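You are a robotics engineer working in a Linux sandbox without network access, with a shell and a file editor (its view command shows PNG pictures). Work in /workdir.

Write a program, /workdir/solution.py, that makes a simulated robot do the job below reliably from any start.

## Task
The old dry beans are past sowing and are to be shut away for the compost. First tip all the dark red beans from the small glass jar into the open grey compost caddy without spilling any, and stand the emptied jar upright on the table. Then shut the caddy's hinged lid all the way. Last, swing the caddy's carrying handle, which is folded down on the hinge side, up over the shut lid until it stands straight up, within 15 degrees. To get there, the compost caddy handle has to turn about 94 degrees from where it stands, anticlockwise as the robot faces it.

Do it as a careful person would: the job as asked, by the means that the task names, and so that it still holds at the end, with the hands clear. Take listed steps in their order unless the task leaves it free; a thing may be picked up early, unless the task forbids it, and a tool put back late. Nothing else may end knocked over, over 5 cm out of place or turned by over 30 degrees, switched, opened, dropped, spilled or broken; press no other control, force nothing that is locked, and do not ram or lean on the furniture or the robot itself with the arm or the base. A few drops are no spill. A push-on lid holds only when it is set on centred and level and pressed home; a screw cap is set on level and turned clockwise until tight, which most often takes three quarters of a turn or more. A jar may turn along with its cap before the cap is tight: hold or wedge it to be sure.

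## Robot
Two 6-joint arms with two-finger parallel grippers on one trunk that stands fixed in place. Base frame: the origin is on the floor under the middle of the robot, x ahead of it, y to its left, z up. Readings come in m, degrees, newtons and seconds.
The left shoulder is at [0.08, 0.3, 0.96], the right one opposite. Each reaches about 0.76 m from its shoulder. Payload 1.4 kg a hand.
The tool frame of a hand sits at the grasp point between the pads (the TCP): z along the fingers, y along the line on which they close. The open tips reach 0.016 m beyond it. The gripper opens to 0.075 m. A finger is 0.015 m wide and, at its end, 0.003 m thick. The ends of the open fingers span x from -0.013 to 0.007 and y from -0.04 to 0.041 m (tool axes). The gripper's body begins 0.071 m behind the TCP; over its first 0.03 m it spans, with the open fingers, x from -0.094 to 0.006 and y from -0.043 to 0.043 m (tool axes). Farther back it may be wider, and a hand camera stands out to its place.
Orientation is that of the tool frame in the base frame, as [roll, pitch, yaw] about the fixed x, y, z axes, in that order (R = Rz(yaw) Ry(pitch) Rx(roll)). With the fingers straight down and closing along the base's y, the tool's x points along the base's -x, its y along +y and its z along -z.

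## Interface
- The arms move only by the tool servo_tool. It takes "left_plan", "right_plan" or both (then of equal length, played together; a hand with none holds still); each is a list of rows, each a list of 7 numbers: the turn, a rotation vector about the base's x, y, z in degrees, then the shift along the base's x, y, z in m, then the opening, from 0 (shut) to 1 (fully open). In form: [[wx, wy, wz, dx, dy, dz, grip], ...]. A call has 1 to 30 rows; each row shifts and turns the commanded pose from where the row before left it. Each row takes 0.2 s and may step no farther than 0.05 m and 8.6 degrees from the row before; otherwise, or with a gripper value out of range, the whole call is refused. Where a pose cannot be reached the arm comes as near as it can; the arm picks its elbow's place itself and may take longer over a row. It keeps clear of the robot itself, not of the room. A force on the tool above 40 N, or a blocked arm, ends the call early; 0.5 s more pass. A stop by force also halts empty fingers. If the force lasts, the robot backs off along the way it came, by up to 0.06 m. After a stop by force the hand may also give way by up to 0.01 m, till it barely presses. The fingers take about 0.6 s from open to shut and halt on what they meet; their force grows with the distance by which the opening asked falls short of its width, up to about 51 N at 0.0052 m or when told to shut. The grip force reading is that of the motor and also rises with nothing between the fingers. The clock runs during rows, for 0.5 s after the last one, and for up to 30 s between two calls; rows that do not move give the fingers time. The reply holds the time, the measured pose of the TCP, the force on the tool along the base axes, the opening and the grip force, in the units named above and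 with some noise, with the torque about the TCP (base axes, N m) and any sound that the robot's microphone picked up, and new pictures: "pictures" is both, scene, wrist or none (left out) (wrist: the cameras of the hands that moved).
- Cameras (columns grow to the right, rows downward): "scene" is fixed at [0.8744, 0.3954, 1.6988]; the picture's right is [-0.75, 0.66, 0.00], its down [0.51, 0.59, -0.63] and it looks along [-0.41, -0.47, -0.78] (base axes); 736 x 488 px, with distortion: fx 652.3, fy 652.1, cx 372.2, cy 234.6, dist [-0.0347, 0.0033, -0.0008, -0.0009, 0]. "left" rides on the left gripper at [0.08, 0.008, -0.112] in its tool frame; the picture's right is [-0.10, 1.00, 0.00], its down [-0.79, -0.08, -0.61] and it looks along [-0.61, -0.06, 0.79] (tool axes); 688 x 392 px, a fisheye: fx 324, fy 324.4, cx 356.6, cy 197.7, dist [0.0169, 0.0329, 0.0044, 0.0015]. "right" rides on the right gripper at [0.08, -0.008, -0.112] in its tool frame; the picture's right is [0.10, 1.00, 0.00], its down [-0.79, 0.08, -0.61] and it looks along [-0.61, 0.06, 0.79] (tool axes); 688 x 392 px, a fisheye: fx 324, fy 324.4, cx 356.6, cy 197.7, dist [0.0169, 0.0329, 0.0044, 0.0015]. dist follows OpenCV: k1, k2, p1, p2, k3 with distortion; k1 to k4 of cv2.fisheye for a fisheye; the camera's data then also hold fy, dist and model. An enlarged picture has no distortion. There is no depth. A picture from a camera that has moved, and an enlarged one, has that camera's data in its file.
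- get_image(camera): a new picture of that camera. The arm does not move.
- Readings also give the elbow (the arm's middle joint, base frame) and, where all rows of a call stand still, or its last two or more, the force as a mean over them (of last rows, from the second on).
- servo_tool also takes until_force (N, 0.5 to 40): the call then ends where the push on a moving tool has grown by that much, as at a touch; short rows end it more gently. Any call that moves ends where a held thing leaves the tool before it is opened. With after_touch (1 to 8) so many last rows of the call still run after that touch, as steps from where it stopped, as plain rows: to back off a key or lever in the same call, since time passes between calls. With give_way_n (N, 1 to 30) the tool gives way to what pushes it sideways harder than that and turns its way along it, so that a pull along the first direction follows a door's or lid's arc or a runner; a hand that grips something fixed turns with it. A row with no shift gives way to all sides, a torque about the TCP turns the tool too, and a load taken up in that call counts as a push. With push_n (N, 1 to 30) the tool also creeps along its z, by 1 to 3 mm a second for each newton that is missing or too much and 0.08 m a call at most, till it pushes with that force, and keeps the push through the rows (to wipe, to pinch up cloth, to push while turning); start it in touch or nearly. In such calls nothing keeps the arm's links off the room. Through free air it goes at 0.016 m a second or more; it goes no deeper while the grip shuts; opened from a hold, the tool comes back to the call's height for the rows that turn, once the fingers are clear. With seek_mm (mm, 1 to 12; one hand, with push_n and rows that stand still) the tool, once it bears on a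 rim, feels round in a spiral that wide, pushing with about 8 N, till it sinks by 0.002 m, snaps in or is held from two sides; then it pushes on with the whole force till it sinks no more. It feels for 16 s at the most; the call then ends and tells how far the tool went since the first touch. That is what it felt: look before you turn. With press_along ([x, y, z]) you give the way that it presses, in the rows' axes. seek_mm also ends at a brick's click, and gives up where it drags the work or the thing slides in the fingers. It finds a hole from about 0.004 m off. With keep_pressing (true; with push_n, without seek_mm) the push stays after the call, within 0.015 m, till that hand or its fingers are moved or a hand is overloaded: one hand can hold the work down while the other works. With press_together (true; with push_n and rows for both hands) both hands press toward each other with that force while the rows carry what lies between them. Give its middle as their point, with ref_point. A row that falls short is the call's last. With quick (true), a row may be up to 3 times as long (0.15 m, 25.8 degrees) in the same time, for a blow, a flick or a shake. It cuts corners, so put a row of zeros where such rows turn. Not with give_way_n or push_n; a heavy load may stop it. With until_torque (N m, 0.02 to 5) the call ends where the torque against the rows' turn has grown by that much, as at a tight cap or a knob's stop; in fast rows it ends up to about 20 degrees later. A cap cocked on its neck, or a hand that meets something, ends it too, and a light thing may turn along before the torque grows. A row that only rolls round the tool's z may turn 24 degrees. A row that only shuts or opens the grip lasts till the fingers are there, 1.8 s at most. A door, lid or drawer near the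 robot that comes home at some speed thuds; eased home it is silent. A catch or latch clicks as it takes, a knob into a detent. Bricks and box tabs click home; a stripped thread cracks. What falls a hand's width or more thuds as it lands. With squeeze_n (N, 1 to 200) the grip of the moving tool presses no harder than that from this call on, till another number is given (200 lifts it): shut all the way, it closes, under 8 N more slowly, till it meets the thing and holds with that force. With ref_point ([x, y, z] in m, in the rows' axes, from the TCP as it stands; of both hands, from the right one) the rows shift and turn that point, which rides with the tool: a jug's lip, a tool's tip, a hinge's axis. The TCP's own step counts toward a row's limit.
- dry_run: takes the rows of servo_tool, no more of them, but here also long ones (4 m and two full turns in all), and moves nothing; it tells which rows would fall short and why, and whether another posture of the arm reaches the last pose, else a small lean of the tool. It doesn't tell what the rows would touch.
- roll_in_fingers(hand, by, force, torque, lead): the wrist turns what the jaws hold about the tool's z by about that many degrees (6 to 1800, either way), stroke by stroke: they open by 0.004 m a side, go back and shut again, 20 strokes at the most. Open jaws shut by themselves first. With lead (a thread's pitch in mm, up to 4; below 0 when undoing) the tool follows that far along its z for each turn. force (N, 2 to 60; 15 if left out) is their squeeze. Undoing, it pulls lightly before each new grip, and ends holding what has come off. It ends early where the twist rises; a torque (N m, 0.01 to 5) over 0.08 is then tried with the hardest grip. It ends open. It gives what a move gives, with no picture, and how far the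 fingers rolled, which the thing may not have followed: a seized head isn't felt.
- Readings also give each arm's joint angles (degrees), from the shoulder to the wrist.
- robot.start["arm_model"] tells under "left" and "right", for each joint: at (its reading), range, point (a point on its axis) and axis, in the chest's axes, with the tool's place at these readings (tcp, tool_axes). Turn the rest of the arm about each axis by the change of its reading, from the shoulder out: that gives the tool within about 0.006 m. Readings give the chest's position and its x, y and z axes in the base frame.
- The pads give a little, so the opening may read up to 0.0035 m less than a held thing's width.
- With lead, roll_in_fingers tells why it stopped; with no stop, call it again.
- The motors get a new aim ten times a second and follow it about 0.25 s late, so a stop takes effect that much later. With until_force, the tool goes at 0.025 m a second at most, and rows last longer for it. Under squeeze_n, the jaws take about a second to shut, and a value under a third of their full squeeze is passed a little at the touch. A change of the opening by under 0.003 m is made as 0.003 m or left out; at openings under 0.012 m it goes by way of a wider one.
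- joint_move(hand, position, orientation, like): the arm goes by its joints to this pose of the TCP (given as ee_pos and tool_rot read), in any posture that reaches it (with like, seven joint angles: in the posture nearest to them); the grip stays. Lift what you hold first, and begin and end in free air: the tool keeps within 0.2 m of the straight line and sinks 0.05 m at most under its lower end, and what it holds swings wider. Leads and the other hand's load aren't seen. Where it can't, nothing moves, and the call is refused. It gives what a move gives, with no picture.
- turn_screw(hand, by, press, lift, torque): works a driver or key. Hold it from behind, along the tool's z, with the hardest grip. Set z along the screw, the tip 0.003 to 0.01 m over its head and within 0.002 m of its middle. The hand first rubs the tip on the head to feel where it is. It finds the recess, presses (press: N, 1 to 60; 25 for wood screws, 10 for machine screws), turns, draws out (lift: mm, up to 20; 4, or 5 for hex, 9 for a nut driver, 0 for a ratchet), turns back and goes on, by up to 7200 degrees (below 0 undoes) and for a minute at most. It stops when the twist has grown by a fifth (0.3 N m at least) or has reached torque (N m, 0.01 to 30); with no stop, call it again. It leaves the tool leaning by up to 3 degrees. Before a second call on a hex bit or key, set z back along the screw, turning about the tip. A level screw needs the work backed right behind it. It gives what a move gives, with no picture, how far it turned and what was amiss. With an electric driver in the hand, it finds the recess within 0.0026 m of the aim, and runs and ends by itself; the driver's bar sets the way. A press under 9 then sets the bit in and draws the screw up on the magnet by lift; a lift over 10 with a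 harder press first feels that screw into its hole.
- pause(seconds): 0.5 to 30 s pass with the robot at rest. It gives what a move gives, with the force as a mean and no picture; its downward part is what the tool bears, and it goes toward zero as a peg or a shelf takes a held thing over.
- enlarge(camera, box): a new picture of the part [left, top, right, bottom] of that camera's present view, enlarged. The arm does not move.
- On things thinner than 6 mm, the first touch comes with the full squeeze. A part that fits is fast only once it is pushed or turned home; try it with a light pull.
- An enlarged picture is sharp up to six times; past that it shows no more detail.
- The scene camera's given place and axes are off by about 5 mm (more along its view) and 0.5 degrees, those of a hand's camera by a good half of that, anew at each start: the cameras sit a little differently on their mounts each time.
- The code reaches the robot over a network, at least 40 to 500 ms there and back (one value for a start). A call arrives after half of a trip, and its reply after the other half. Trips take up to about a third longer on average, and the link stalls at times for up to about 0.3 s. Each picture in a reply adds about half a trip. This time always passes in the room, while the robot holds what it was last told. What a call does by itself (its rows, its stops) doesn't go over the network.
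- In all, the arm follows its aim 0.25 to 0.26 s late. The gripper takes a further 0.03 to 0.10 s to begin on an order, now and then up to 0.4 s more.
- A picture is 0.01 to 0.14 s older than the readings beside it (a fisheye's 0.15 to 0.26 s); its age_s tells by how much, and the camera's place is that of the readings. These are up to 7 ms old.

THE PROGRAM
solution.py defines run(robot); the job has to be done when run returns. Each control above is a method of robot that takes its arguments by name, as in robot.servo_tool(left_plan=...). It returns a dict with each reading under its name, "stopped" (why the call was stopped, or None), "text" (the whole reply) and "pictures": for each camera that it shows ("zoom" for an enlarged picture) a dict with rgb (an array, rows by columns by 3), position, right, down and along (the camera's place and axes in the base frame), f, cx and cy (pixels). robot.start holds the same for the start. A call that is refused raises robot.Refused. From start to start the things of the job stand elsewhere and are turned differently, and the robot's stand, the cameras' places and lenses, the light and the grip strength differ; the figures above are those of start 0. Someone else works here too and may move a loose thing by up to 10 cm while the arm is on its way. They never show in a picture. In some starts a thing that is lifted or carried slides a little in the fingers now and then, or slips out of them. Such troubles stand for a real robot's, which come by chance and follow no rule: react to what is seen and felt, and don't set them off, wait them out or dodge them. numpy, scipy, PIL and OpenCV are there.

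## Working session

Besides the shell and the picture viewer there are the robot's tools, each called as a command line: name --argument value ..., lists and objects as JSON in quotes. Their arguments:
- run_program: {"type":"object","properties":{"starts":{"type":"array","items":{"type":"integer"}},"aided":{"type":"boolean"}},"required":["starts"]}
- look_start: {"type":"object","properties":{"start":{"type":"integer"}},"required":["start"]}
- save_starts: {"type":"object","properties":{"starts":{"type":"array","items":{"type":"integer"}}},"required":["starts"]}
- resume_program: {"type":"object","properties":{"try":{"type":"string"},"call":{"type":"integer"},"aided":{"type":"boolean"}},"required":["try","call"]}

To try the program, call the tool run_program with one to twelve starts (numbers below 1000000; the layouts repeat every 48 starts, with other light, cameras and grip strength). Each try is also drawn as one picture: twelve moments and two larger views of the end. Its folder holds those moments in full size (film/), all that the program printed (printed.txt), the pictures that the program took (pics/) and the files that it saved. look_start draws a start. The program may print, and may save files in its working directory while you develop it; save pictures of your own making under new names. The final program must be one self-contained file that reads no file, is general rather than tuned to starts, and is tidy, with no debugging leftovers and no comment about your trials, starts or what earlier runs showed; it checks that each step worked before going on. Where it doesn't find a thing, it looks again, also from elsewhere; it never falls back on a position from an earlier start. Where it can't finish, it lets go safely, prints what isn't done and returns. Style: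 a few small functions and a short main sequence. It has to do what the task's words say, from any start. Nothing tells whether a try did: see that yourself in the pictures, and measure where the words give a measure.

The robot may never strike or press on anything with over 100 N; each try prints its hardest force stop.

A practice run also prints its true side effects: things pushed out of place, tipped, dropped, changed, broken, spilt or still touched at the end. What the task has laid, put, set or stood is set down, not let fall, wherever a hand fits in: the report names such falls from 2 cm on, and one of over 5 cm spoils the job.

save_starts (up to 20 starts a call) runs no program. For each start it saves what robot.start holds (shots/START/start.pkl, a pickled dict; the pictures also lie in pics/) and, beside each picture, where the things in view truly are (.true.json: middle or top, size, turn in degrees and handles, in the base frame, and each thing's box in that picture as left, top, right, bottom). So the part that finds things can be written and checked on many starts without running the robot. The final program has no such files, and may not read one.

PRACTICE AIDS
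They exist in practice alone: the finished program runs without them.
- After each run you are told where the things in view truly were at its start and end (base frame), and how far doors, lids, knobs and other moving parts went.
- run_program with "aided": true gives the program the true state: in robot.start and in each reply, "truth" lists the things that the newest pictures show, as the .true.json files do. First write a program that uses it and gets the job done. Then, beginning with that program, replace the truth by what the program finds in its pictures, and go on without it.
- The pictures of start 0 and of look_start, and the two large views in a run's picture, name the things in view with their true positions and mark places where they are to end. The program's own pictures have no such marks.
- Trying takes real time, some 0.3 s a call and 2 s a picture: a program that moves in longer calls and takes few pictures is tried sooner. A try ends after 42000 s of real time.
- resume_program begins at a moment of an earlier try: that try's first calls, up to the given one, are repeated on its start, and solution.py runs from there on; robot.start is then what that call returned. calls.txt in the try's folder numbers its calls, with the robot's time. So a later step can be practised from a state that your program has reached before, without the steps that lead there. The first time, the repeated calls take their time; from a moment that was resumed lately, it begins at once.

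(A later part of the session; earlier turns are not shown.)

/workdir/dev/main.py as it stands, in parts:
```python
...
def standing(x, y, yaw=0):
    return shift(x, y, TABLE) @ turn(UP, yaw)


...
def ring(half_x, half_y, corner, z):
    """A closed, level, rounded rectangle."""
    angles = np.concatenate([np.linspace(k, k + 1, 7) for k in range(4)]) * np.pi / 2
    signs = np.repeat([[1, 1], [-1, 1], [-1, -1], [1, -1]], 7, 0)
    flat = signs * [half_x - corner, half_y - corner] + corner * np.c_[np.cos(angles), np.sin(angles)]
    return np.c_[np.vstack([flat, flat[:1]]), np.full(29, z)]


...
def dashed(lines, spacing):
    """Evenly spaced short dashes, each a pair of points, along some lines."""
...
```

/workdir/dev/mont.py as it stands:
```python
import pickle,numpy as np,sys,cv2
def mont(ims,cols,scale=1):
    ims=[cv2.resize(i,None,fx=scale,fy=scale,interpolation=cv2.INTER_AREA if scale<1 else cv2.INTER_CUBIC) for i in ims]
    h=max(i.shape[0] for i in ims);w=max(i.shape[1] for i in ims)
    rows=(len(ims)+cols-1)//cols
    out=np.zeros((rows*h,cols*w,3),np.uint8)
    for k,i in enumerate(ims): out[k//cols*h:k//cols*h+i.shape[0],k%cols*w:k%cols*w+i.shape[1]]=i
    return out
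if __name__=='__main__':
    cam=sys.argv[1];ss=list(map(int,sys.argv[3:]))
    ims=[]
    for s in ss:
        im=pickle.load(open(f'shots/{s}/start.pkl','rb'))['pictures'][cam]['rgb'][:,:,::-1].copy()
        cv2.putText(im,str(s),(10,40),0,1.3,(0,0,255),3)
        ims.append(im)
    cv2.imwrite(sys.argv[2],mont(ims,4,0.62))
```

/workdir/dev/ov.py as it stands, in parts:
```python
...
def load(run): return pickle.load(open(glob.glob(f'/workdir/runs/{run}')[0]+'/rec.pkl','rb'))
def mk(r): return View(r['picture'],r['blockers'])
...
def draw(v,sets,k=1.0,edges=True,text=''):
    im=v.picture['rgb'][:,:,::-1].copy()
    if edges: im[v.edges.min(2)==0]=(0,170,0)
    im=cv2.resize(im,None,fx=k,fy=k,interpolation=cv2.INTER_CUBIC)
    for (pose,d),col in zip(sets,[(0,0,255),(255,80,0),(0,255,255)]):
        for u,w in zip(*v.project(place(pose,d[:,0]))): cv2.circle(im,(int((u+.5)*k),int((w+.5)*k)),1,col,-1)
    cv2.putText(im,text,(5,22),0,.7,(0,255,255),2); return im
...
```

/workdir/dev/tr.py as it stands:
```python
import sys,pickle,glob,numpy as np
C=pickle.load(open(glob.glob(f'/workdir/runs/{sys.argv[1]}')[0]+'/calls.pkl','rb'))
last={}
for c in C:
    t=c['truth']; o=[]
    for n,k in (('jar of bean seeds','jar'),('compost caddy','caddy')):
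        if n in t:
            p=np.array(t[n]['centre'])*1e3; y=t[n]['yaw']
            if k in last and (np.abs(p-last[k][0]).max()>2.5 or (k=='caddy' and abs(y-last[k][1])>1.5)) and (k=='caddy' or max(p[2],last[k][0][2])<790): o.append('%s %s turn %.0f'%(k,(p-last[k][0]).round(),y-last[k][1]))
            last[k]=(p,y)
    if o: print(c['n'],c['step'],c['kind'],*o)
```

```bash
cd /workdir/dev; cat src/d_motion.py
```

```text
from b_vision import *
from c_plan import *


# ---------------------------------------------------------------- moving

class Arm:
    """One arm. Its goal is the posture wanted; its aim lies off that by what the soft joints give."""

    def __init__(self, robot, hand):
        self.robot, self.hand, self.reply = robot, hand, robot.start
        self.goal = self.aim = self.posture
        self.trim, self.load, self.opening, self.jar, self.clicked = 0, 0.0, OPEN, None, False

    @property
    def pose(self):
        axes = Rotation.from_euler("xyz", self.reply[self.hand + "_tool_rot"], degrees=True).as_matrix()
        return frame(self.reply[self.hand + "_ee_pos"], axes)

    @property
    def posture(self):
        return posture(self.hand, self.pose)

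    @property
    def target(self):
        return tool_at(self.hand, self.goal)

    @property
    def width(self):
        return self.reply[self.hand + "_gripper_width"]

    @property
    def shape(self):
        return hand_balls(self.width, self.jar)

    def send(self, rows, **options):
        rows = [[*map(float, step), self.opening / OPEN] for step in rows]
        self.reply = self.robot.servo_tool(**{self.hand + "_plan": rows}, **options)
        self.clicked |= "click" in self.reply["text"]
        if self.reply["stopped"] or "out of reach" in self.reply["text"]:
            self.goal, self.aim, self.trim = self.posture, self.posture, 0
            raise Hitch(f"the {self.hand} arm {self.reply['stopped'] or 'fell short of a pose'}")

    def follow(self, path, pace=1.0):
        """Go through these postures, easing in and out."""
        self.goal, path = path[-1], resample([self.goal, *path], np.linspace(0, len(path), 4 * len(path) + 4))
        aims = np.vstack([self.aim, np.clip(path + self.load * levers(self.hand, path)[..., 2] / STIFFNESS + self.trim, LOW, HIGH)])
        poses = tool_at(self.hand, aims)
        sizes = [max(np.linalg.norm(step[:3]) / 7, np.linalg.norm(step[3:]) / 0.04, 1e-6) for step in map(row, poses, poses[1:])]
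        run = np.r_[0, np.cumsum(sizes)]
        t = np.linspace(0, 1, int(1.5 * run[-1] / pace) + 3)
        poses = tool_at(self.hand, resample(aims, np.interp(run[-1] * t * t * (3 - 2 * t), run, np.arange(len(run)))))
        rows = list(map(row, poses, poses[1:]))
        for part in np.array_split(rows, -(-len(rows) // 30)):
            self.send(part)
        self.aim = aims[-1]

    def glide(self, pose, pace=0.4):
        """Go to a pose in a straight line."""
        start = self.target
        steps = np.outer(np.linspace(0.2, 1, 5), row(start, pose))
        axes = Rotation.from_rotvec(steps[:, :3], degrees=True).as_matrix() @ start[:3, :3]
        self.follow(posture(self.hand, frame(start[:3, 3] + steps[:, 3:], axes)), pace)

    def travel(self, goal, solids, pace=1.0):
        """Go to a posture round the solids."""
        self.trim = 0
        self.follow(plan_route(self.hand, self.goal, goal, self.shape, solids, self.jar), pace)

    def settle(self, within=0.003):
        """Trim the aim until friction and sag no longer keep the tool from its goal."""
        ways = levers(self.hand, self.goal)
        for gain in (0.8, 1.0, 1.0, 1.2, 1.2, 1.2):
            if apart(self.pose, self.target) < within:
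                return
            mend = ways @ np.linalg.solve(ways.T @ ways + 0.004 * np.eye(3), (self.target - self.pose)[:3, 3])
            self.trim = np.clip(self.trim + gain * mend, -0.06, 0.06)
            self.follow([self.goal])

    def relax(self):
        """Stop pushing on whatever the tool touches."""
        self.goal, self.trim, self.load = self.posture, 0, 0.0
        self.follow([self.goal])

    def grip(self, opening, squeeze=200):
        self.opening = opening
        self.send(np.zeros((3, 6)), squeeze_n=squeeze)

    def park(self, solids):
        if np.abs(self.goal - PARK[self.hand]).max() < 0.01:
            return
        self.travel(PARK[self.hand], solids)
        angles = Rotation.from_matrix(self.target[:3, :3]).as_euler("xyz", degrees=True)
        self.reply = self.robot.joint_move(hand=self.hand, position=self.target[:3, 3].tolist(), orientation=angles.tolist())


class Scene:
    """The robot's arms, and what it knows of the caddy and the jar."""

    def __init__(self, robot):
        self.robot, self.arms = robot, [Arm(robot, hand) for hand in BASE]
        self.caddy = self.jar = None
        self.lid, self.handle, self.last_tilt = LID_OPEN, HANDLE_DOWN, POUR_TO

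    @property
    def carrier(self):
        return next((arm for arm in self.arms if arm.jar is not None), None)

    def solids(self, lid=True, handle=True, jar=True):
        solids = []
        if self.caddy is not None:
            solids += body_solids(self.caddy) + lid * lid_solids(self.caddy, self.lid) + handle * handle_solids(self.caddy, self.handle)
        if jar and self.jar is not None and not self.carrier:
            solids += jar_solids(self.jar)
        return solids + TRUNK + [PLANTS]

    def view(self, camera="scene", picture=None):
        picture = picture or self.robot.get_image(camera=camera)["pictures"][camera]
        return View(picture, [arm_balls(arm.hand, arm.posture, hand_balls(arm.width)) for arm in self.arms])

    def close_up(self, view, centre, radius):
        u, v = view.project(centre)
        half = radius * view.pixels_per_metre(centre)
        rows, columns = view.light.shape
        box = np.clip([u - 1.5 * half, v - half, u + 1.5 * half, v + half], 0, [columns, rows] * 2)
        return self.view(picture=self.robot.enlarge(camera="scene", box=box.astype(int).tolist())["pictures"]["zoom"])

    def update(self, view, things):
        """Bring these things ("caddy", "jar") up to date from a view; return those that it doesn't show."""
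        missing = set(things)
        if "caddy" in things:
            handle, yaws = self.handle, rad(np.arange(0, 360, 10))
            if not self.lid:  # Shut, it looks the same from the front and from the back.
                handle, yaws = None, np.arctan2(self.caddy[1, 0], self.caddy[0, 0]) + rad(np.arange(-50, 60, 10))
            found = [] if self.caddy is None else [fit_caddy(view, self.caddy, self.lid, handle)]
            if not found or found[0][1] < 0.45:
                found.append(spot_caddy(view, self.lid, handle, yaws))
            pose, score = max(found, key=lambda one: one[1])
            if score > 0.35:
                self.caddy, missing = pose, missing - {"caddy"}
        if "jar" in things:
            pose, score = spot_jar(view, self.solids(handle=False, jar=False))
            if score > 0.6:
                self.jar, missing = pose, missing - {"jar"}
        return missing

    def confirm(self, *things):
        """Look again, and object if one of the things has been moved."""
        before = [getattr(self, name) for name in things]
        self.update(self.view(), things)
        for name, pose in zip(things, before):
            if apart(pose, getattr(self, name)) > 0.015:
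                raise Hitch(f"the {name} has moved")

    def locate(self, *things):
        """Find the things: from the scene camera, then with the arms out of its way, then through each hand."""
        missing = self.update(self.view(), things)
        if missing and not self.carrier:
            self.park()
            missing = self.update(self.view(), missing)
            for bearing, lookout, (arm, inward) in product(rad([10, -25, 40]), LOOKOUTS, zip(self.arms[::-1], (1, -1))):
                goal = np.r_[inward * bearing, lookout]
                if missing and gaps(arm.hand, goal, arm.shape, self.solids()).min() > 0.04:
                    arm.travel(goal, self.solids())
                    missing = self.update(self.view(arm.hand), missing)
                    arm.park(self.solids())
        if missing:
            raise Hitch("no camera shows the " + " and the ".join(missing))

    def park(self, but=None):
        for arm in self.arms:
            if arm is not but:
                arm.park(self.solids())

    def cheapest(self, plan):
        """The arm for which plan(hand) costs least, and that plan; the other arm makes way."""
        arm, (poses, cost) = min(((arm, plan(arm.hand)) for arm in self.arms), key=lambda pair: pair[1][1])
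        if cost > 60:
            raise Hitch("neither arm reaches there")
        self.park(but=arm)
        return arm, poses


# ---------------------------------------------------------------- the jar

def sight_jar(scene, arm, guess, slack, least=0.55):
    """Where the standing jar is, as the hand's own camera sees it."""
    view, solids = scene.view(arm.hand), scene.solids(handle=False, jar=False)
    pose, score = fit_jar(view, guess, solids, [slack, slack, 0.025], [0.06, 0.06, 0])
    if score < least:
        raise Hitch("the jar doesn't stand where the hand expects it")
    return frame(place(pose, 0.06 * UP[None])[0] - 0.06 * UP)


def between_pads(jar):
    """A jar's pose in the tool frame, lined up as the pads hold it, with its x pointing away from the hand."""
    middle, axis = place(jar, 0.06 * UP[None])[0] * [1, 0, 1], unit(jar[:3, 2] * [1, 0, 1])
    return frame(middle - 0.06 * axis, np.array([np.cross(Y, axis), Y, axis]).T)


def sight_held_jar(arm, view):
    """Note how the jar now sits in the fingers."""
    pose, score = fit_jar(view, arm.pose @ arm.jar, [], [0.012, 0.006, 0.015], [0.03, 0.2, 0])
    if score > 0.5:
        arm.jar = between_pads(inverse(arm.pose) @ pose)


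def take_jar(scene):
    """Close a hand on the jar, steering by its camera, and lift it just off the table; return the arm."""
    scene.locate("caddy", "jar")
    arm, hold = scene.cheapest(lambda hand: plan_grasp(hand, scene.jar, scene.solids(jar=False)))
    arm.grip(OPEN)
    arm.travel(posture(arm.hand, shift(z=0.07) @ backed(scene.jar @ hold, 0.15) @ turn(Y, rad(25))), scene.solids())
    scene.confirm("caddy", "jar")
    jar = sight_jar(scene, arm, scene.jar, 0.04)
    arm.glide(backed(standing(*jar[:2, 3]) @ hold, 0.1), pace=0.7)
    try:
        for back, slack in ((0.09, 0.03), (0.045, 0.015), (0, 0.008)):
            arm.glide(backed(jar @ hold, back))
            arm.settle()
            jar = sight_jar(scene, arm, jar, slack)
            if back > 0.05:
                hold, _ = plan_grasp(arm.hand, jar, scene.solids(jar=False))
        arm.glide(jar @ hold)
        arm.settle()
        arm.grip(0)
        if not 0.055 < arm.width < 0.071:
            raise Hitch("the fingers have missed the jar")
        jar = sight_jar(scene, arm, jar, 0.008)
    except Hitch:
        let_go(arm)
        raise
    arm.jar = between_pads(inverse(arm.pose) @ jar)
    scene.jar, arm.load, arm.trim = arm.pose @ arm.jar, FULL_JAR, 0
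    arm.glide(shift(z=0.02) @ backed(arm.pose, 0.004), pace=0.2)
    arm.settle(0.007)
    return arm


def let_go(arm):
    arm.jar, arm.load = None, 0.0
    arm.grip(OPEN)
    arm.glide(backed(arm.target, 0.09))
    arm.glide(shift(z=0.05) @ backed(arm.target, 0.02))


def set_down(scene, arm):
    """Lower the jar onto its place until the table bears it, and let go."""
    rock = scene.jar @ shift(JAR_R) @ turn(Y, rad(np.arange(0, 16))) @ shift(-JAR_R) @ inverse(arm.jar)
    clear = gaps(arm.hand, posture(arm.hand, rock), hand_balls(arm.width), [table_top(scene.jar[2, 3])])[:, 0]
    down = rock[np.argmax(clear >= min(0.004, clear.max()))]
    arm.glide(shift(z=0.02) @ down)
    arm.settle()
    arm.load = 0.0
    for depth in np.arange(0.003, 0.04, 0.006):
        height = arm.pose[2, 3]
        arm.glide(shift(z=-depth) @ down, pace=0.1)
        if height - arm.pose[2, 3] < 0.002:
            break
    arm.relax()
    let_go(arm)


def pick_up(scene):
    """Lift the jar; one that only the fingertips reach is first stood nearer and taken again."""
    arm = take_jar(scene)
    out = (scene.jar[:3, 3] - BASE[arm.hand]) * [1, 1, 0]
    if np.linalg.norm(out) > EASY_REACH + 0.04:
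        scene.jar = frame(EASY_REACH * unit(out) - out) @ scene.jar
        set_down(scene, arm)
        arm = take_jar(scene)
    arm.glide(shift(z=0.03) @ backed(arm.target, 0.015))
    return arm


def sight_caddy(scene, arm, view, guess, slack):
    """The caddy's pose as the hand's own camera sees it."""
    held = [] if arm.jar is None else jar_solids(arm.pose @ arm.jar)
    pose, score = fit_near_caddy(view, guess, scene.lid, scene.handle, slack, held)
    if score < 0.55:
        raise Hitch("the caddy doesn't stand where the hand expects it")
    return pose


def lined_up(caddy, seen, point):
    """The caddy's pose, shifted so that a point of it lies where it was seen."""
    return frame(place(seen, point[None])[0] - place(caddy, point[None])[0]) @ caddy


def pour(scene, arm):
    """Tip the jar over the caddy's opening, slowly, and right it again."""
    sight_held_jar(arm, scene.view(arm.hand))
    jars, _ = plan_pour(arm.hand, scene.caddy, arm.jar, scene.solids(), scene.last_tilt)
    arm.travel(posture(arm.hand, jars[0] @ inverse(arm.jar)), scene.solids(), pace=0.7)
    arm.settle(0.006)
    scene.confirm("caddy")
    view = scene.view(arm.hand)
    sight_held_jar(arm, view)
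    caddy = lined_up(scene.caddy, sight_caddy(scene, arm, view, scene.caddy, 0.03), RIM * UP)
    path = posture(arm.hand, caddy @ inverse(scene.caddy) @ jars @ inverse(arm.jar))
    for part, pace in ((path[:5], 0.4), (path[5:11], 0.25), (path[11:], 0.15)):
        arm.follow(part, pace)
        arm.settle(0.006)
    arm.load = EMPTY_JAR
    arm.send(np.zeros((6, 6)))
    arm.follow(path[::-1], pace=0.6)


def carry_back(scene, arm):
    arm.travel(posture(arm.hand, shift(z=0.05) @ backed(scene.jar @ inverse(arm.jar), 0.02)), scene.solids(), pace=0.7)


def tip_beans(scene):
    arm = scene.carrier or pick_up(scene)
    pour(scene, arm)
    carry_back(scene, arm)
    view = scene.view(arm.hand)
    sight_held_jar(arm, view)
    if bean_area(view, arm.pose @ arm.jar) > 1e-4:
        scene.last_tilt += rad(4)
        raise Hitch("there are beans left in the jar")


def stand_jar(scene):
    arm = scene.carrier
    if arm:
        set_down(scene, arm)
        sight_jar(scene, arm, scene.jar, 0.03, least=0.2)


# ---------------------------------------------------------------- the lid and the handle

def nudge_lid(scene):
    scene.locate("caddy")
    arm, poses = scene.cheapest(lambda hand: plan_nudge(hand, scene.caddy, scene.solids(lid=False) + [table_top()]))
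    path = posture(arm.hand, poses)
    arm.grip(0)
    arm.travel(path[0], scene.solids())
    scene.confirm("caddy")
    arm.follow(path[1:], pace=0.5)
    view = scene.view()
    scene.lid = max((0, LID_OPEN), key=lambda lid: fit_caddy(view, scene.caddy, lid, scene.handle)[1])
    if scene.lid:
        arm.follow(path[::-1], pace=0.5)
        raise Hitch("the lid hasn't come down")


def press_lid(scene):
    if any(arm.clicked for arm in scene.arms):
        return
    scene.locate("caddy")
    arm, pose = scene.cheapest(lambda hand: plan_press(hand, scene.caddy, scene.solids(lid=False) + [table_top()]))
    arm.grip(0)
    arm.travel(posture(arm.hand, shift(z=0.04) @ pose), scene.solids())
    scene.confirm("caddy")
    try:
        arm.glide(pose, pace=0.2)
        for force in (3, 6, 9, 12, 16, 21, 27, 34):
            if not arm.clicked:
                arm.load = -force
                arm.follow([arm.goal], pace=0.3)
    finally:
        arm.load = 0.0
        arm.glide(shift(z=0.05) @ pose)
    if not arm.clicked:
        raise Hitch("the lid's catch hasn't clicked")


def measure_handle(scene):
    view = scene.view()
    scene.update(view, ["caddy"])
    view = scene.close_up(view, scene.caddy[:3, 3] + 0.18 * UP, 0.2)
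    angle, _ = handle_angle(view, fit_caddy(view, scene.caddy, scene.lid, None)[0], scene.lid)
    scene.handle = angle if abs(angle) < rad(75) else np.copysign(HANDLE_DOWN, angle)
    return scene.handle


def reach_handle(scene, arm, fork):
    """Bring the open fingers round the strap, steering by the hand's camera; return the caddy's pose for that hand."""
    arm.grip(WIDE)
    near = posture(arm.hand, scene.caddy @ fork @ shift(z=-0.07))
    arm.travel(plan_look(arm.hand, near, scene.caddy[:3, 3] + 0.14 * UP, scene.solids() + [table_top()]), scene.solids())
    scene.confirm("caddy")
    seen = sight_caddy(scene, arm, scene.view(arm.hand), scene.caddy, 0.045)
    arm.travel(posture(arm.hand, lined_up(scene.caddy, seen, fork[:3, 3]) @ fork @ shift(z=-0.07)), scene.solids())
    seen = sight_caddy(scene, arm, scene.view(arm.hand), seen, 0.025)
    arm.glide(lined_up(scene.caddy, seen, fork[:3, 3]) @ fork @ shift(z=-0.04))
    arm.settle()
    caddy = lined_up(scene.caddy, sight_caddy(scene, arm, scene.view(arm.hand), seen, 0.012), fork[:3, 3])
    arm.glide(caddy @ fork, pace=0.25)
    scene.view(arm.hand)
    return caddy


def raise_handle(scene):
    """Swing the handle up between fingers that don't pinch it, so that the arm's errors can't drag the caddy."""
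    scene.park()
    if abs(measure_handle(scene)) < rad(9):
        return
    arm, swing = scene.cheapest(lambda hand: plan_swing(hand, scene.caddy, scene.handle, scene.solids(handle=False) + [table_top()]))
    caddy = reach_handle(scene, arm, swing[0])
    try:
        arm.grip(FORK, squeeze=10)
        arm.trim = 0
        arm.follow(posture(arm.hand, caddy @ swing[1:]), pace=0.4)
        scene.handle = 0
        scene.view(arm.hand)
        for _ in range(3):
            arm.settle(0.005)
            if not rad(4) < abs(measure_handle(scene)) < rad(25):
                break
            arm.glide(handle_frame(caddy, -scene.handle) @ inverse(handle_frame(caddy, 0)) @ arm.target, pace=0.3)
    finally:
        arm.grip(WIDE)
        arm.glide(arm.target @ shift(z=-0.07))
    scene.park()
    if abs(measure_handle(scene)) > rad(9):
        raise Hitch("the handle doesn't stand straight up")


# ---------------------------------------------------------------- the job

def clear_view(scene):
    scene.update(scene.view(picture=scene.robot.start["pictures"]["scene"]), ["caddy", "jar"])
    scene.park()


def withdraw(scene):
    if scene.carrier:
        carry_back(scene, scene.carrier)
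        set_down(scene, scene.carrier)
    scene.park()


def persist(step, scene, tries=6):
    """Try a step until it works; say whether it did."""
    for _ in range(tries):
        try:
            arm = scene.carrier
            if arm and arm.width < 0.05:
                arm.jar, arm.load = None, 0.0
                arm.glide(shift(z=0.04) @ arm.target)
                let_go(arm)
            step(scene)
            return True
        except (Hitch, scene.robot.Refused) as hitch:
            print(f"{step.__name__}: {hitch}")
    return False


STEPS = [(clear_view, "moving the arms out of the camera's way"), (tip_beans, "tipping all the beans into the caddy"),
         (stand_jar, "standing the jar on the table"), (nudge_lid, "lowering the lid"), (press_lid, "pressing the lid shut"),
         (raise_handle, "standing the handle straight up")]


def run(robot):
    scene = Scene(robot)
    for done, (step, _) in enumerate(STEPS):
        if not persist(step, scene):
            print("Not done:", "; ".join(words for _, words in STEPS[done:]))
            break
    persist(withdraw, scene)
```

```bash
cd /workdir/dev; cat wrap.py; cat cl.py; cat sm.py; cat ed.py; ls /workdir; ls /workdir/tries | tail -15
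```

```text
"""Logging harness round main.py (development only)."""
import sys,pickle,time,traceback,functools,numpy as np
sys.path.insert(0,'/workdir/dev')
import main as M
OUT=sys.stdout
M.print=lambda *a:(print(' '.join(map(str,a))[:110]),log('PRINT',*a))
np.set_printoptions(precision=3,suppress=True,linewidth=200)
LOG=open('log.txt','w'); REC=[]; S={}; CALLS=[]; LIMIT=330
class Enough(BaseException): pass
def log(*a): print('%5.1f'%S.get('t',0),*a,file=LOG,flush=True)
def truth(name):
    return S.get('truth',{}).get(name)
class Spy:
    def __init__(s,r): s.r=r; s.start=r.start; s.Refused=r.Refused; s.note(r.start,'start'); s.n=0
    def note(s,o,what):
        S['t']=o.get('time_s',S.get('t',0))
        for t in o.get('truth') or []: S.setdefault('truth',{})[t['name']]=t
        ex=[l for l in o['text'].split('\n') if l and not l.startswith(('time_s','left_','right_','chest')) and 'allow a turn' not in l and 'stops so far' not in l] if what in('servo_tool','joint_move') else []
        if ex: log('   !',S.get('n'),[e[:230] for e in ex if 'picture' not in e and 'truth' not in e])
    def __getattr__(s,k):
        def f(**kw):
            o=getattr(s.r,k)(**kw); s.n+=1; S['n']=s.n; s.note(o,k); CALLS.append(dict(n=s.n,kind=k,step=S.get('step'),kw=kw,o={a:b for a,b in o.items() if a not in('pictures','arm_model')},truth=dict(S.get('truth',{}))))
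            if s.n>=LIMIT: raise Enough()
            return o
        return f
def hook(owner,name,after):
    f=getattr(owner,name)
    @functools.wraps(f)
    def g(*a,**k):
        t=time.time(); o=f(*a,**k); after(o,time.time()-t,*a,**k); return o
    setattr(owner,name,g)
def tj():
    t=truth('jar of bean seeds'); return None if t is None else np.array(t['centre'])
def tc():
    c,l=truth('compost caddy'),truth('compost caddy lid')
    if c is None: return None
    d=np.array(l['pivot'][:2])-c['centre'][:2]; return M.standing(*c['centre'][:2],np.arctan2(d[1],d[0]))
def mm(v): return (np.asarray(v)*1000).round().astype(int)
def ej(p): return mm(p[:3,3]+.043*p[:3,2]-tj()) if tj() is not None and p is not None else None
def ec(p):
    if tc() is None or p is None: return None
    r=M.row(tc(),p); return np.r_[mm(r[3:]),round(r[2])]
def now(n): t=truth(n); return t and t['now']
def on_view(v,dt,scene,camera='scene',picture=None):
    a=[a for a in scene.arms if a.hand==camera]; c=scene.carrier
    REC.append(dict(n=S.get('n',0),step=S.get('step'),camera=camera,picture=v.picture,blockers=v.blockers,correction=0,truth=dict(S.get('truth',{})),caddy=scene.caddy,jar=scene.jar,lid=scene.lid,handle=scene.handle,pose=a[0].pose if a else None,held=c and c.pose@c.jar,fits=[]))
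    if c: log('   held jar err',ej(c.pose@c.jar),'tilt %.0f'%np.degrees(M.tilt_of(c.pose@c.jar)),(truth('jar of bean seeds') or {}).get('tilt'),'w',c.width)
def install():
    hook(M.Scene,'view',on_view)
    hook(M.Scene,'update',lambda o,dt,s,v,th:log('update',S.get('n'),sorted(th),'missing',sorted(o),'caddy',ec(s.caddy),'jar',None if s.carrier else ej(s.jar),'scores',[round(float(f[2]),2) for f in REC[-1]['fits']]))
    hook(M,'fit',lambda o,dt,v,p,*a,**k:REC[-1]['fits'].append((p,o[0],o[1])))
    hook(M,'sight_jar',lambda o,dt,s,a,g,sl,least=0:log('sight_jar',S['n'],'moved',mm((o-g)[:3,3]),'err',ej(o),'inhand',mm(M.place(M.inverse(a.pose),(o[:3,3]+[0,0,.06])[None])[0]),'%.2f'%REC[-1]['fits'][-1][2]))
    hook(M,'sight_caddy',lambda o,dt,s,a,v,c,sl:log('sight_caddy',S['n'],'turn',M.row(c,o)[:3].round(),'%.2f'%REC[-1]['fits'][-1][2]))
    hook(M,'lined_up',lambda o,dt,c,se,p:log('   lined_up',mm((o-c)[:3,3]),'err',ec(o)))
    def hj(o,dt,a,v):
        h=M.inverse(a.jar); log('held: pitch %.0f h %.0f d %.0f'%(np.degrees(-np.arcsin(h[2,2])),h[2,3]*1e3,h[0,3]*1e3),'%.2f'%(REC[-1]['fits'] or [[0,0,0]])[-1][2])
    hook(M,'sight_held_jar',hj)
    hook(M,'handle_angle',lambda o,dt,*a:log('handle %.1f'%np.degrees(o[0]),'%.2f'%o[1],'true',now('compost caddy handle'),'lid',now('compost caddy lid')))
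    hook(M,'bean_area',lambda o,dt,*a:log('bean_area %.0f mm2'%(o*1e6)))
    for n in ('plan_grasp','plan_nudge','plan_press','plan_swing'): hook(M,n,lambda o,dt,h,*a,n=n:log(n,h,'%.1f'%o[1]))
    def pp(o,dt,h,c,j,so,t):
        u=o[0][:,2,:3]; log('plan_pour %.1f'%o[1],'side',np.degrees(np.arctan2(-u[:,1],-u[:,0]))[::4].round(),'gap',mm(M.gaps(h,M.posture(h,o[0]@M.inverse(j)),M.hand_balls(.066,j),so).min()))
    hook(M,'plan_pour',pp)
    hook(M,'plan_route',lambda o,dt,h,a,b,sh,so,j=None:log('route',h,'gap',mm(M.gaps(h,o,sh,so).min()),'table',mm(M.gaps(h,o,sh,[M.table_top()]).min()),'%.1fs'%dt))
    f=M.Arm.settle
    def settle(a,*x,**k):
        n=S['n']; e=mm((a.pose-M.tool_at(a.hand,a.goal))[:3,3]); f(a,*x,**k); log('   settle',e,'->',mm((a.pose-M.tool_at(a.hand,a.goal))[:3,3]),S['n']-n,np.degrees(a.trim+np.zeros(6)).round(1))
    M.Arm.settle=settle
    hook(M.Arm,'grip',lambda o,dt,a,w,**k:log('grip',a.hand,w,'->',a.width))
    for n in ('clear_view','tip_beans','stand_jar','nudge_lid','press_lid','raise_handle','withdraw','set_down','let_go'):
        def mk(f,n=n):
            @functools.wraps(f)
            def g(*a,**k):
                log('==',n,'call',S.get('n',0))
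                if n not in('set_down','let_go'): S['step']=n
                try: return f(*a,**k)
                except M.Hitch as e: log('HITCH',n,e); raise
            return g
        setattr(M,n,mk(getattr(M,n)))
    skip=open('/workdir/dev/skip.txt').read().split()
    M.STEPS[:]=[(getattr(M,f.__name__),w) for f,w in M.STEPS if f.__name__ not in skip]
def run(robot):
    install(); t=time.time()
    try: M.run(Spy(robot))
    except Enough: print('CUT')
    except Exception: log(traceback.format_exc()); print('CRASH',traceback.format_exc()[-300:])
    log('end real %.0f'%(time.time()-t)); pickle.dump(REC,open('rec.pkl','wb')); pickle.dump(CALLS,open('calls.pkl','wb'))
import sys,pickle,glob; sys.path.insert(0,'/workdir/dev')
from main import *
np.set_printoptions(precision=0,suppress=True,linewidth=200)
C=pickle.load(open(glob.glob(f'/workdir/runs/{sys.argv[1]}')[0]+'/calls.pkl','rb'))
for c in C[int(sys.argv[2])-1:int(sys.argv[3])]:
    o=c['o']; h=c['kw'].get('hand') or ('left' if 'left_plan' in c['kw'] else 'right' if 'right_plan' in c['kw'] else None)
    if not h: continue
    rows=np.array(c['kw'].get(h+'_plan',np.zeros((1,7))))
    print(c['n'],h[0],len(rows),'d',rows[:,3:6].sum(0)*1e3,rows[:,:3].sum(0),'p',np.array(o[h+'_ee_pos'])*1e3,'F',np.array(o[h+'_contact_force']),'q',np.array(o[h+'_joint angles'])[[0,1,3,4,5,6]],'w%.0f'%(o[h+'_gripper_width']*1e3),(o['stopped'] or '')[15:60],'click'*('click' in o['text']),'OOR'*('out of reach' in o['text']))
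"""one-screen digest of a batch: sm.py 026"""
import sys,pickle,glob,re,subprocess,numpy as np
for d in sorted(glob.glob(f'/workdir/runs/{sys.argv[1]}_start*'),key=lambda d:int(d.split('start')[-1])):
    s=int(d.split('start')[-1]); L=open(d+'/log.txt').read()
    f=lambda p:re.findall(p,L)
    mn=lambda v:min(map(float,v)) if v else -1
    res=[np.linalg.norm(np.array(x.split(),float)) for x in f(r'settle .*-> \[([^\]]*)\]')]
    print(f'## {s} (L{s%48}) jar{mn(f(r"sight_jar.* ([0-9.]+)\n")):.2f} cad{mn(f(r"sight_caddy.* ([0-9.]+)\n")):.2f} held{mn(f(r"held: .* ([0-9.]+)\n")):.2f}','pitch',f(r'held: pitch (\S+)'),'beans',f(r'bean_area (\d+)'),'pour',f(r'plan_pour (\S+)'),'settle max %.0f'%max(res or [0]),'handle',[(a,b) for a,b in f(r'handle (\S+) \S+ true (\S+)')][1:],sep=' ')
    for x in f(r'(HITCH.*|Traceback.*)'): print('   ',x[:150])
    t=subprocess.run(['python','/workdir/dev/tr.py',d.split('/')[-1]],capture_output=True,text=True).stdout.strip().split('\n')
    t=[re.sub(r' +',' ',x.replace(' servo_tool','').replace('.','')) for x in t if x and (('caddy' in x) or max(abs(float(v)) for v in re.search(r'\[(.*?)\]',x).group(1).split()[:2])>3.5)]
    if t: print('    moved:','; '.join(t))
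A,B,C,D=('/workdir/dev/src/%s.py'%n for n in ('a_base','b_vision','c_plan','d_motion'))
W='/workdir/dev/wrap.py'
def sub(f,a,b):
    s=open(f).read(); assert s.count(a)==1,(f,s.count(a),a); open(f,'w').write(s.replace(a,b))
def cut(f,a,b,new):
    s=open(f).read(); i=s.index(a); j=s.index(b,i+1) if b else len(s); open(f,'w').write(s[:i]+new+s[j:])
dev
pics
runs
shots
solution.py
start0ls: cannot access '/workdir/tries': No such file or directory
```

```bash
cd /workdir/dev; head -60 ../runs/026_start50/log.txt; echo ......; sed -n 1,70p ../runs/026_start59/log.txt; python cl.py 026_start59 48 62
```

```text
  0.0 == clear_view call 0
  0.0 update None ['caddy', 'jar'] missing [] caddy [ 1 -4  0 -1] jar [  2 -10   0] scores [0.55, 0.55, 0.46, 0.52, 0.31, 0.46, 0.95]
  0.0 route left gap 47 table 130 0.4s
 11.5 route right gap 68 table 129 0.6s
 17.8 == tip_beans call 4
 17.8 update 5 ['caddy', 'jar'] missing [] caddy [ 1 -4  0 -1] jar [  2 -10   0] scores [0.56, 0.92]
 17.8 plan_grasp left 536.5
 17.8 plan_grasp right 2.9
 20.4 grip right 0.075 -> 0.075
 20.4 route right gap 13 table 158 1.7s
 26.8 update 8 ['caddy', 'jar'] missing [] caddy [ 1 -4  0 -1] jar [ 2 -9  0] scores [0.55, 0.93]
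 26.8 sight_jar 9 moved [  5  12 -13] err [  8   3 -13] inhand [-32  12 209] 0.66
 32.8    settle [ 0 -3  4] -> [0 0 0] 1 [ 0.2  0.6 -0.4 -0.1 -0.  -0. ]
 32.8 sight_jar 13 moved [7 3 8] err [14  6 -5] inhand [-17   0 103] 0.76
 32.8 plan_grasp right 11.8
 36.3    settle [ 1 -1  4] -> [1 0 2] 1 [ 0.2  0.8 -0.3 -0.1 -0.  -0. ]
 36.3 sight_jar 16 moved [5 3 4] err [19  9 -1] inhand [ 4  1 67] 0.85
 38.6    settle [ 0  1 -2] -> [ 0  1 -2] 0 [ 0.2  0.8 -0.3 -0.1 -0.  -0. ]
 38.6 sight_jar 18 moved [  1  -2 -11] err [ 21   7 -12] inhand [18 -4 27] 0.89
 41.3    settle [0 2 3] -> [0 1 2] 1 [ 0.1  1.  -0.3 -0.1 -0.1 -0. ]
 42.8 grip right 0 -> 0.0657
 42.8 sight_jar 22 moved [-10  -4   7] err [11  0 -5] inhand [ 7 -1 12] 0.86
 47.8    settle [ -1  -1 -13] -> [ 0 -1 -5] 1 [ 0.  -0.9 -0.   0.2  0.1  0. ]
 47.8 == set_down call 24
 49.9    settle [ 0  0 -2] -> [ 0  0 -2] 0 [ 0.  -0.9 -0.   0.2  0.1  0. ]
 57.2 == let_go call 28
 58.6 grip right 0.075 -> 0.075
 63.3 update 32 ['caddy', 'jar'] missing ['jar'] caddy [ 0 -4  0 -1] jar [11  0 -5] scores [0.55]
 63.3 route right gap 28 table 73 0.6s
 71.2 update 35 ['jar'] missing ['jar'] caddy [ 0 -4  0 -1] jar [11  0 -5] scores []
 71.2 route right gap 68 table 253 0.7s
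 76.1 update 37 ['jar'] missing ['jar'] caddy [ 0 -4  0 -1] jar [11  0 -5] scores [0.36]
 76.1 route right gap 68 table 253 0.4s
 82.1 route left gap 68 table 253 0.4s
 86.7 update 41 ['jar'] missing ['jar'] caddy [ 0 -4  0 -1] jar [11  0 -5] scores []
 86.7 route left gap 68 table 253 0.6s
 92.5 route right gap 68 table 253 0.5s
 97.7 update 45 ['jar'] missing ['jar'] caddy [ 0 -4  0 -1] jar [11  0 -5] scores [0.43]
 97.7 route right gap 68 table 253 0.4s
104.3 route left gap 68 table 253 0.4s
109.6 update 49 ['jar'] missing ['jar'] caddy [ 0 -4  0 -1] jar [11  0 -5] scores []
109.6 route left gap 68 table 253 0.4s
116.0 route right gap 68 table 253 0.4s
119.8 update 53 ['jar'] missing ['jar'] caddy [ 0 -4  0 -1] jar [11  0 -5] scores [0.5]
119.8 route right gap 68 table 253 0.3s
125.1 route left gap 68 table 253 0.4s
128.9 update 57 ['jar'] missing ['jar'] caddy [ 0 -4  0 -1] jar [11  0 -5] scores []
128.9 route left gap 68 table 253 0.4s
133.9 route right gap 68 table 253 0.5s
138.5 update 61 ['jar'] missing ['jar'] caddy [ 0 -4  0 -1] jar [11  0 -5] scores [0.56]
138.5 route right gap 68 table 253 0.4s
144.5 route left gap 68 table 253 0.4s
149.2 update 65 ['jar'] missing ['jar'] caddy [ 0 -4  0 -1] jar [11  0 -5] scores []
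149.2 route left gap 68 table 253 0.4s
154.9 route right gap 68 table 253 0.4s
160.5 update 69 ['jar'] missing ['jar'] caddy [ 0 -4  0 -1] jar [11  0 -5] scores [0.56]
160.5 route right gap 68 table 253 0.4s
167.4 route left gap 68 table 253 0.4s
173.1 update 73 ['jar'] missing [] caddy [ 0 -4  0 -1] jar [-496 -755    0] scores [0.63, 0.57, 0.57]
173.1 route left gap 68 table 253 0.4s
......
  0.0 == clear_view call 0
  0.0 update None ['caddy', 'jar'] missing [] caddy [-4 -3  0  0] jar [-8  0  0] scores [0.57, 0.57, 0.5, 0.51, 0.52, 0.48, 0.85]
  0.0 route left gap 6 table 131 0.9s
 10.6 route right gap 68 table 129 0.4s
 16.8 == tip_beans call 4
 16.8 update 5 ['caddy', 'jar'] missing [] caddy [-3 -3  0 -1] jar [-8  0  0] scores [0.57, 0.86]
 16.8 plan_grasp left 94.5
 16.8 plan_grasp right 3.0
 19.1 grip right 0.075 -> 0.075
 19.1 route right gap 34 table 159 1.2s
 25.7 update 8 ['caddy', 'jar'] missing [] caddy [-3 -3  0  0] jar [-8 -1  0] scores [0.56, 0.85]
 25.7 sight_jar 9 moved [ 3 -1  8] err [-5 -2  8] inhand [-38   1 188] 0.98
 31.2    settle [ 0 -1  6] -> [-1  0  1] 1 [ 0.1  0.6 -0.3 -0.1 -0.  -0. ]
 31.2 sight_jar 13 moved [ 6  3 -3] err [1 1 5] inhand [ -5   0 108] 1.07
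 31.2 plan_grasp right 5.8
 33.5    settle [0 0 2] -> [0 0 2] 0 [ 0.1  0.6 -0.3 -0.1 -0.  -0. ]
 33.5 sight_jar 15 moved [-1  1  0] err [-1  1  5] inhand [ 8  1 58] 1.09
 35.6    settle [ 1 -1  2] -> [ 1 -1  2] 0 [ 0.1  0.6 -0.3 -0.1 -0.  -0. ]
 35.6 sight_jar 17 moved [-1 -1 -2] err [-1  0  3] inhand [15  0 12] 1.14
 36.9    settle [1 0 2] -> [1 0 2] 0 [ 0.1  0.6 -0.3 -0.1 -0.  -0. ]
 38.3 grip right 0 -> 0.0675
 38.3 sight_jar 20 moved [3 0 2] err [2 1 5] inhand [11 -1 14] 1.08
 42.9    settle [ -1  -1 -12] -> [-1  0 -5] 1 [ 0.  -0.8  0.   0.2  0.   0. ]
 42.9 == set_down call 22
 45.8    settle [-1  0 -4] -> [0 0 0] 1 [-0.  -1.1  0.1  0.3  0.   0. ]
 52.9 == let_go call 27
 54.2 grip right 0.075 -> 0.075
 58.8 update 31 ['caddy', 'jar'] missing ['jar'] caddy [-3 -3  0  0] jar [2 5 5] scores [0.56]
 58.8 route right gap 47 table 91 0.4s
 66.4 update 34 ['jar'] missing ['jar'] caddy [-3 -3  0  0] jar [2 5 5] scores []
 66.4 route right gap 68 table 253 0.4s
 71.2 update 36 ['jar'] missing [] caddy [-3 -3  0  0] jar [24 10  0] scores [0.78, 0.51]
 71.2 route right gap 68 table 253 0.4s
 76.9 plan_grasp left 32.4
 76.9 plan_grasp right 0.2
 78.4 grip right 0.075 -> 0.075
 78.4 route right gap 52 table 151 0.4s
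 84.5 update 41 ['caddy', 'jar'] missing ['jar'] caddy [-3 -3  0  0] jar [24 10  0] scores [0.57]
 84.5 sight_jar 42 moved [-20  -6   1] err [3 4 1] inhand [-33   7 166] 1.00
 89.6    settle [ 0 -2  5] -> [ 0 -1  0] 1 [ 0.1  0.6 -0.3 -0.1 -0.  -0. ]
 89.6 sight_jar 46 moved [-9 -7  3] err [-5 -3  4] inhand [-17  -1  80] 1.10
 89.6 plan_grasp right 0.1
 91.7    settle [0 0 3] -> [0 0 3] 0 [ 0.1  0.6 -0.3 -0.1 -0.  -0. ]
 91.7 sight_jar 48 moved [1 1 0] err [-4 -2  4] inhand [-6  0 49] 1.09
 93.7    settle [1 0 1] -> [1 0 1] 0 [ 0.1  0.6 -0.3 -0.1 -0.  -0. ]
 93.7 sight_jar 50 moved [ 2  1 -1] err [-2 -1  2] inhand [5 1 3] 1.14
 95.0    settle [ 1 -1  2] -> [ 1 -1  2] 0 [ 0.1  0.6 -0.3 -0.1 -0.  -0. ]
 96.3 grip right 0 -> 0.0675
 96.3 sight_jar 53 moved [1 0 1] err [-3 -1  3] inhand [ 5 -1  1] 1.13
100.5    settle [ 0 -1 -8] -> [-1 -1 -5] 1 [ 0.  -0.7  0.2  0.2  0.   0. ]
102.1    held jar err [-1 -1  6] tilt 0 0 w 0.0675
102.1 held: pitch 20 h 64 d -2 1.16
102.1 plan_pour 1.9 side [79. 78. 66. 47. 53.] gap 30
102.1 route right gap 38 table 37 0.4s
120.2    ! 58 ['heard: thud', 'stopped in row 14 (right hand): the held thing left the tool; the commanded pose is now the measured one']
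120.2 HITCH tip_beans the right arm stopped in row 14 (right hand): the held thing left the tool; the commanded pose is now the measured one
120.2 PRINT tip_beans: the right arm stopped in row 14 (right hand): the held thing left the tool; the commanded pose is now the measured one
121.7 == let_go call 59
123.3 grip right 0.075 -> 0.075
127.8 == tip_beans call 62
127.8 update 63 ['caddy', 'jar'] missing [] caddy [-3 -3  0  0] jar [-6  0  0] scores [0.57, 1.05]
127.8 plan_grasp left 60.5
127.8 plan_grasp right 0.1
129.9 grip right 0.075 -> 0.075
129.9 route right gap 79 table 151 0.7s
133.1 update 66 ['caddy', 'jar'] missing [] caddy [-3 -3  0  0] jar [-6  2  0] scores [0.56, 1.03]
133.1 sight_jar 67 moved [ 6 -3  5] err [ 0 -1  5] inhand [-46  -1 181] 0.94
138.3    settle [ 0 -1  6] -> [0 0 0] 1 [ 0.   0.7 -0.3 -0.1  0.   0. ]
138.3 sight_jar 71 moved [ 8  0 -2] err [ 7 -1  3] inhand [-20  -2  98] 1.07
138.3 plan_grasp right 0.1
49 r 6 d [ 41.  21. -10.] [-0. -0.  0.] p [687. -32. 808.] F [-13.  -6.   3.] q [ 22.  66.  66. -18.  86.  -2.] w75   
51 r 2 d [ 2.  1. -1.] [-0. -0.  0.] p [688. -31. 807.] F [-7. -4.  1.] q [ 22.  66.  66. -18.  86.  -2.] w75   
52 r 3 d [0. 0. 0.] [0. 0. 0.] p [688. -29. 808.] F [1. 0. 1.] q [ 22.  66.  66. -18.  86.  -2.] w68   
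54 r 12 d [ 8.  2. 54.] [ 2. -5.  0.] p [685. -32. 820.] F [ 6.  2. -5.] q [ 22.  64.  67. -16.  86.  -2.] w68   
55 r 2 d [0. 1. 7.] [ 0. -0.  0.] p [684. -32. 824.] F [12.  4. -7.] q [ 22.  63.  68. -16.  86.  -2.] w68   
56 r 5 d [-14.  -7.  32.] [-0.  0.  0.] p [674. -37. 860.] F [ 7.  2. -4.] q [ 22.  56.  73. -15.  86.  -2.] w68   
58 r 20 d [  1. -25. 317.] [-15. -31.   6.] p [ 721.  -88. 1033.] F [-1.  0.  0.] q [ 17.  47.  62. -10.  84. -12.] w0 14 (right hand): the held thing left the tool  
59 r 5 d [-0. -0. 40.] [-0.  0. -0.] p [ 721.  -87. 1064.] F [-10.  -2.  -4.] q [ 17.  47.  55.  -2.  84. -12.] w0   
60 r 3 d [0. 0. 0.] [0. 0. 0.] p [ 721.  -87. 1066.] F [-3.  0. -2.] q [ 17.  47.  55.  -2.  84. -12.] w75   
61 r 10 d [-83. -35.  18.] [-0.  0. -0.] p [ 639. -121. 1085.] F [6. 2. 1.] q [ 16.  24.  87. -10.  84. -12.] w75   
62 r 7 d [-18.  -8.  54.] [-0.  0. -0.] p [ 622. -130. 1135.] F [-1.  0. -3.] q [ 16.  19.  82.  -1.  83. -12.] w75   
```

```bash
cd /workdir/dev; cat ov.py; ls ../runs/026_start50 ../runs/026_start50/pics | head -60; sed -n 56,60p ../runs/026_start59/calls.txt
```

```text
import sys,pickle,glob; sys.path.insert(0,'/workdir/dev')
from main import *
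from mont import mont
np.set_printoptions(precision=1,suppress=True,linewidth=200)
def load(run): return pickle.load(open(glob.glob(f'/workdir/runs/{run}')[0]+'/rec.pkl','rb'))
def mk(r): return View(r['picture'],r['blockers'])
def tcad(r):
    c,l=r['truth']['compost caddy'],r['truth']['compost caddy lid']; d=np.array(l['pivot'][:2])-c['centre'][:2]; return standing(*c['centre'][:2],np.arctan2(d[1],d[0]))
def draw(v,sets,k=1.0,edges=True,text=''):
    im=v.picture['rgb'][:,:,::-1].copy()
    if edges: im[v.edges.min(2)==0]=(0,170,0)
    im=cv2.resize(im,None,fx=k,fy=k,interpolation=cv2.INTER_CUBIC)
    for (pose,d),col in zip(sets,[(0,0,255),(255,80,0),(0,255,255)]):
        for u,w in zip(*v.project(place(pose,d[:,0]))): cv2.circle(im,(int((u+.5)*k),int((w+.5)*k)),1,col,-1)
    cv2.putText(im,text,(5,22),0,.7,(0,255,255),2); return im
if __name__=='__main__':
    ims=[]
    for run in sys.argv[1:]:
      for r in load(run):
        if r['step']=='raise_handle' and r['camera']!='scene' and r['fits']:
            v=mk(r); g,f,sc=r['fits'][0]; t=tcad(r)
            ims.append(draw(v,[(f,caddy_dashes(v,f,0,r['handle'],.005)),(t,caddy_dashes(v,t,0,rad(r['truth']['compost caddy handle']['now']),.01))],.95,text='%s %d %.2f'%(run,r['n'],sc)))
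    cv2.imwrite('v.png',mont(ims[:12],3))
../runs/026_start50:
calls.pkl
calls.txt
film
film.png
log.txt
pics
printed.txt
rec.pkl
solution.py

../runs/026_start50/pics:
000_left.json
000_left.png
000_right.json
000_right.png
000_scene.json
000_scene.png
007_scene.json
007_scene.png
011_scene.json
011_scene.png
012_right.json
012_right.png
017_right.json
017_right.png
020_right.json
020_right.png
023_right.json
023_right.png
027_right.json
027_right.png
040_scene.json
040_scene.png
044_scene.json
044_scene.png
046_right.json
046_right.png
052_left.json
052_left.png
058_right.json
058_right.png
064_left.json
064_left.png
069_right.json
069_right.png
074_left.json
074_left.png
079_right.json
079_right.png
084_left.json
084_left.png
089_right.json
089_right.png
094_left.json
094_left.png
100_scene.json
100_scene.png
101_right.json
101_right.png
56 102.1 s servo_tool
57 102.1 s get_image
58 120.2 s servo_tool
59 121.7 s servo_tool
60 123.3 s servo_tool
```

View /workdir/runs/026_start59/film.png

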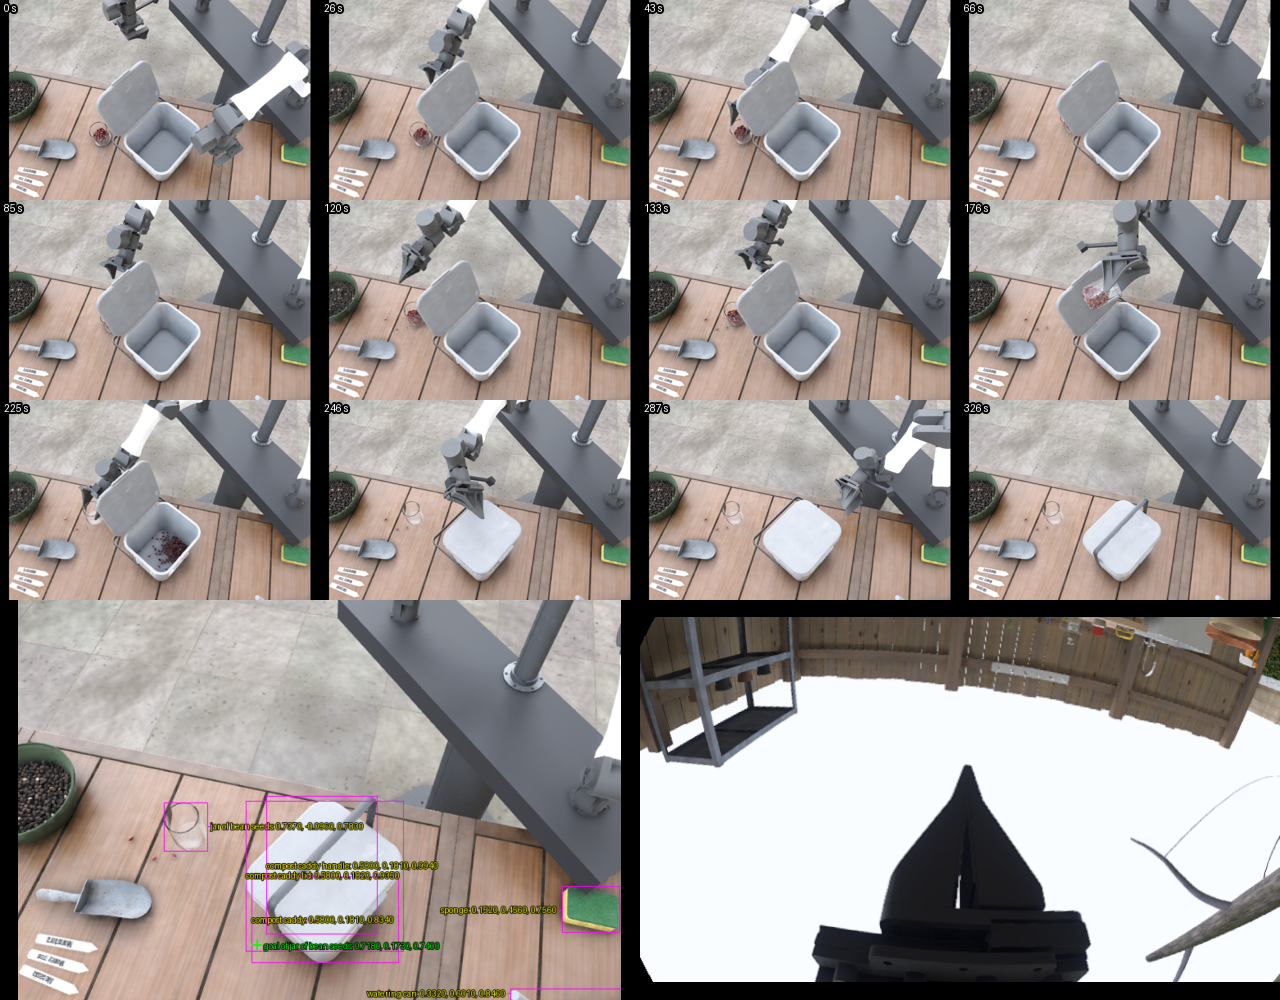

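```bash
cd /workdir/dev; python - <<'E'
from ov import *
R=load('026_start50')
ims=[]
for r in R:
    if r['n'] in (32,37,45,53,61,73):
        v=mk(r); t=np.array(r['truth']['jar of bean seeds']['centre']); print(r['n'],t,r['camera'])
        j=standing(*t[:2]); d=dashed([ring(.033,.033,.033,0),ring(.033,.033,.033,.085)],.008)
        ims.append(draw(v,[(j,d)],.9,edges=False,text=str(r['n'])))
cv2.imwrite('v.png',mont(ims,3))
E
```

```text
32 [ 0.7 -0.1  0.8] scene
37 [ 0.7 -0.1  0.8] right
45 [ 0.7 -0.1  0.8] right
53 [ 0.7 -0.1  0.8] right
61 [ 0.7 -0.1  0.8] right
73 [ 0.7 -0.1  0.8] left
```

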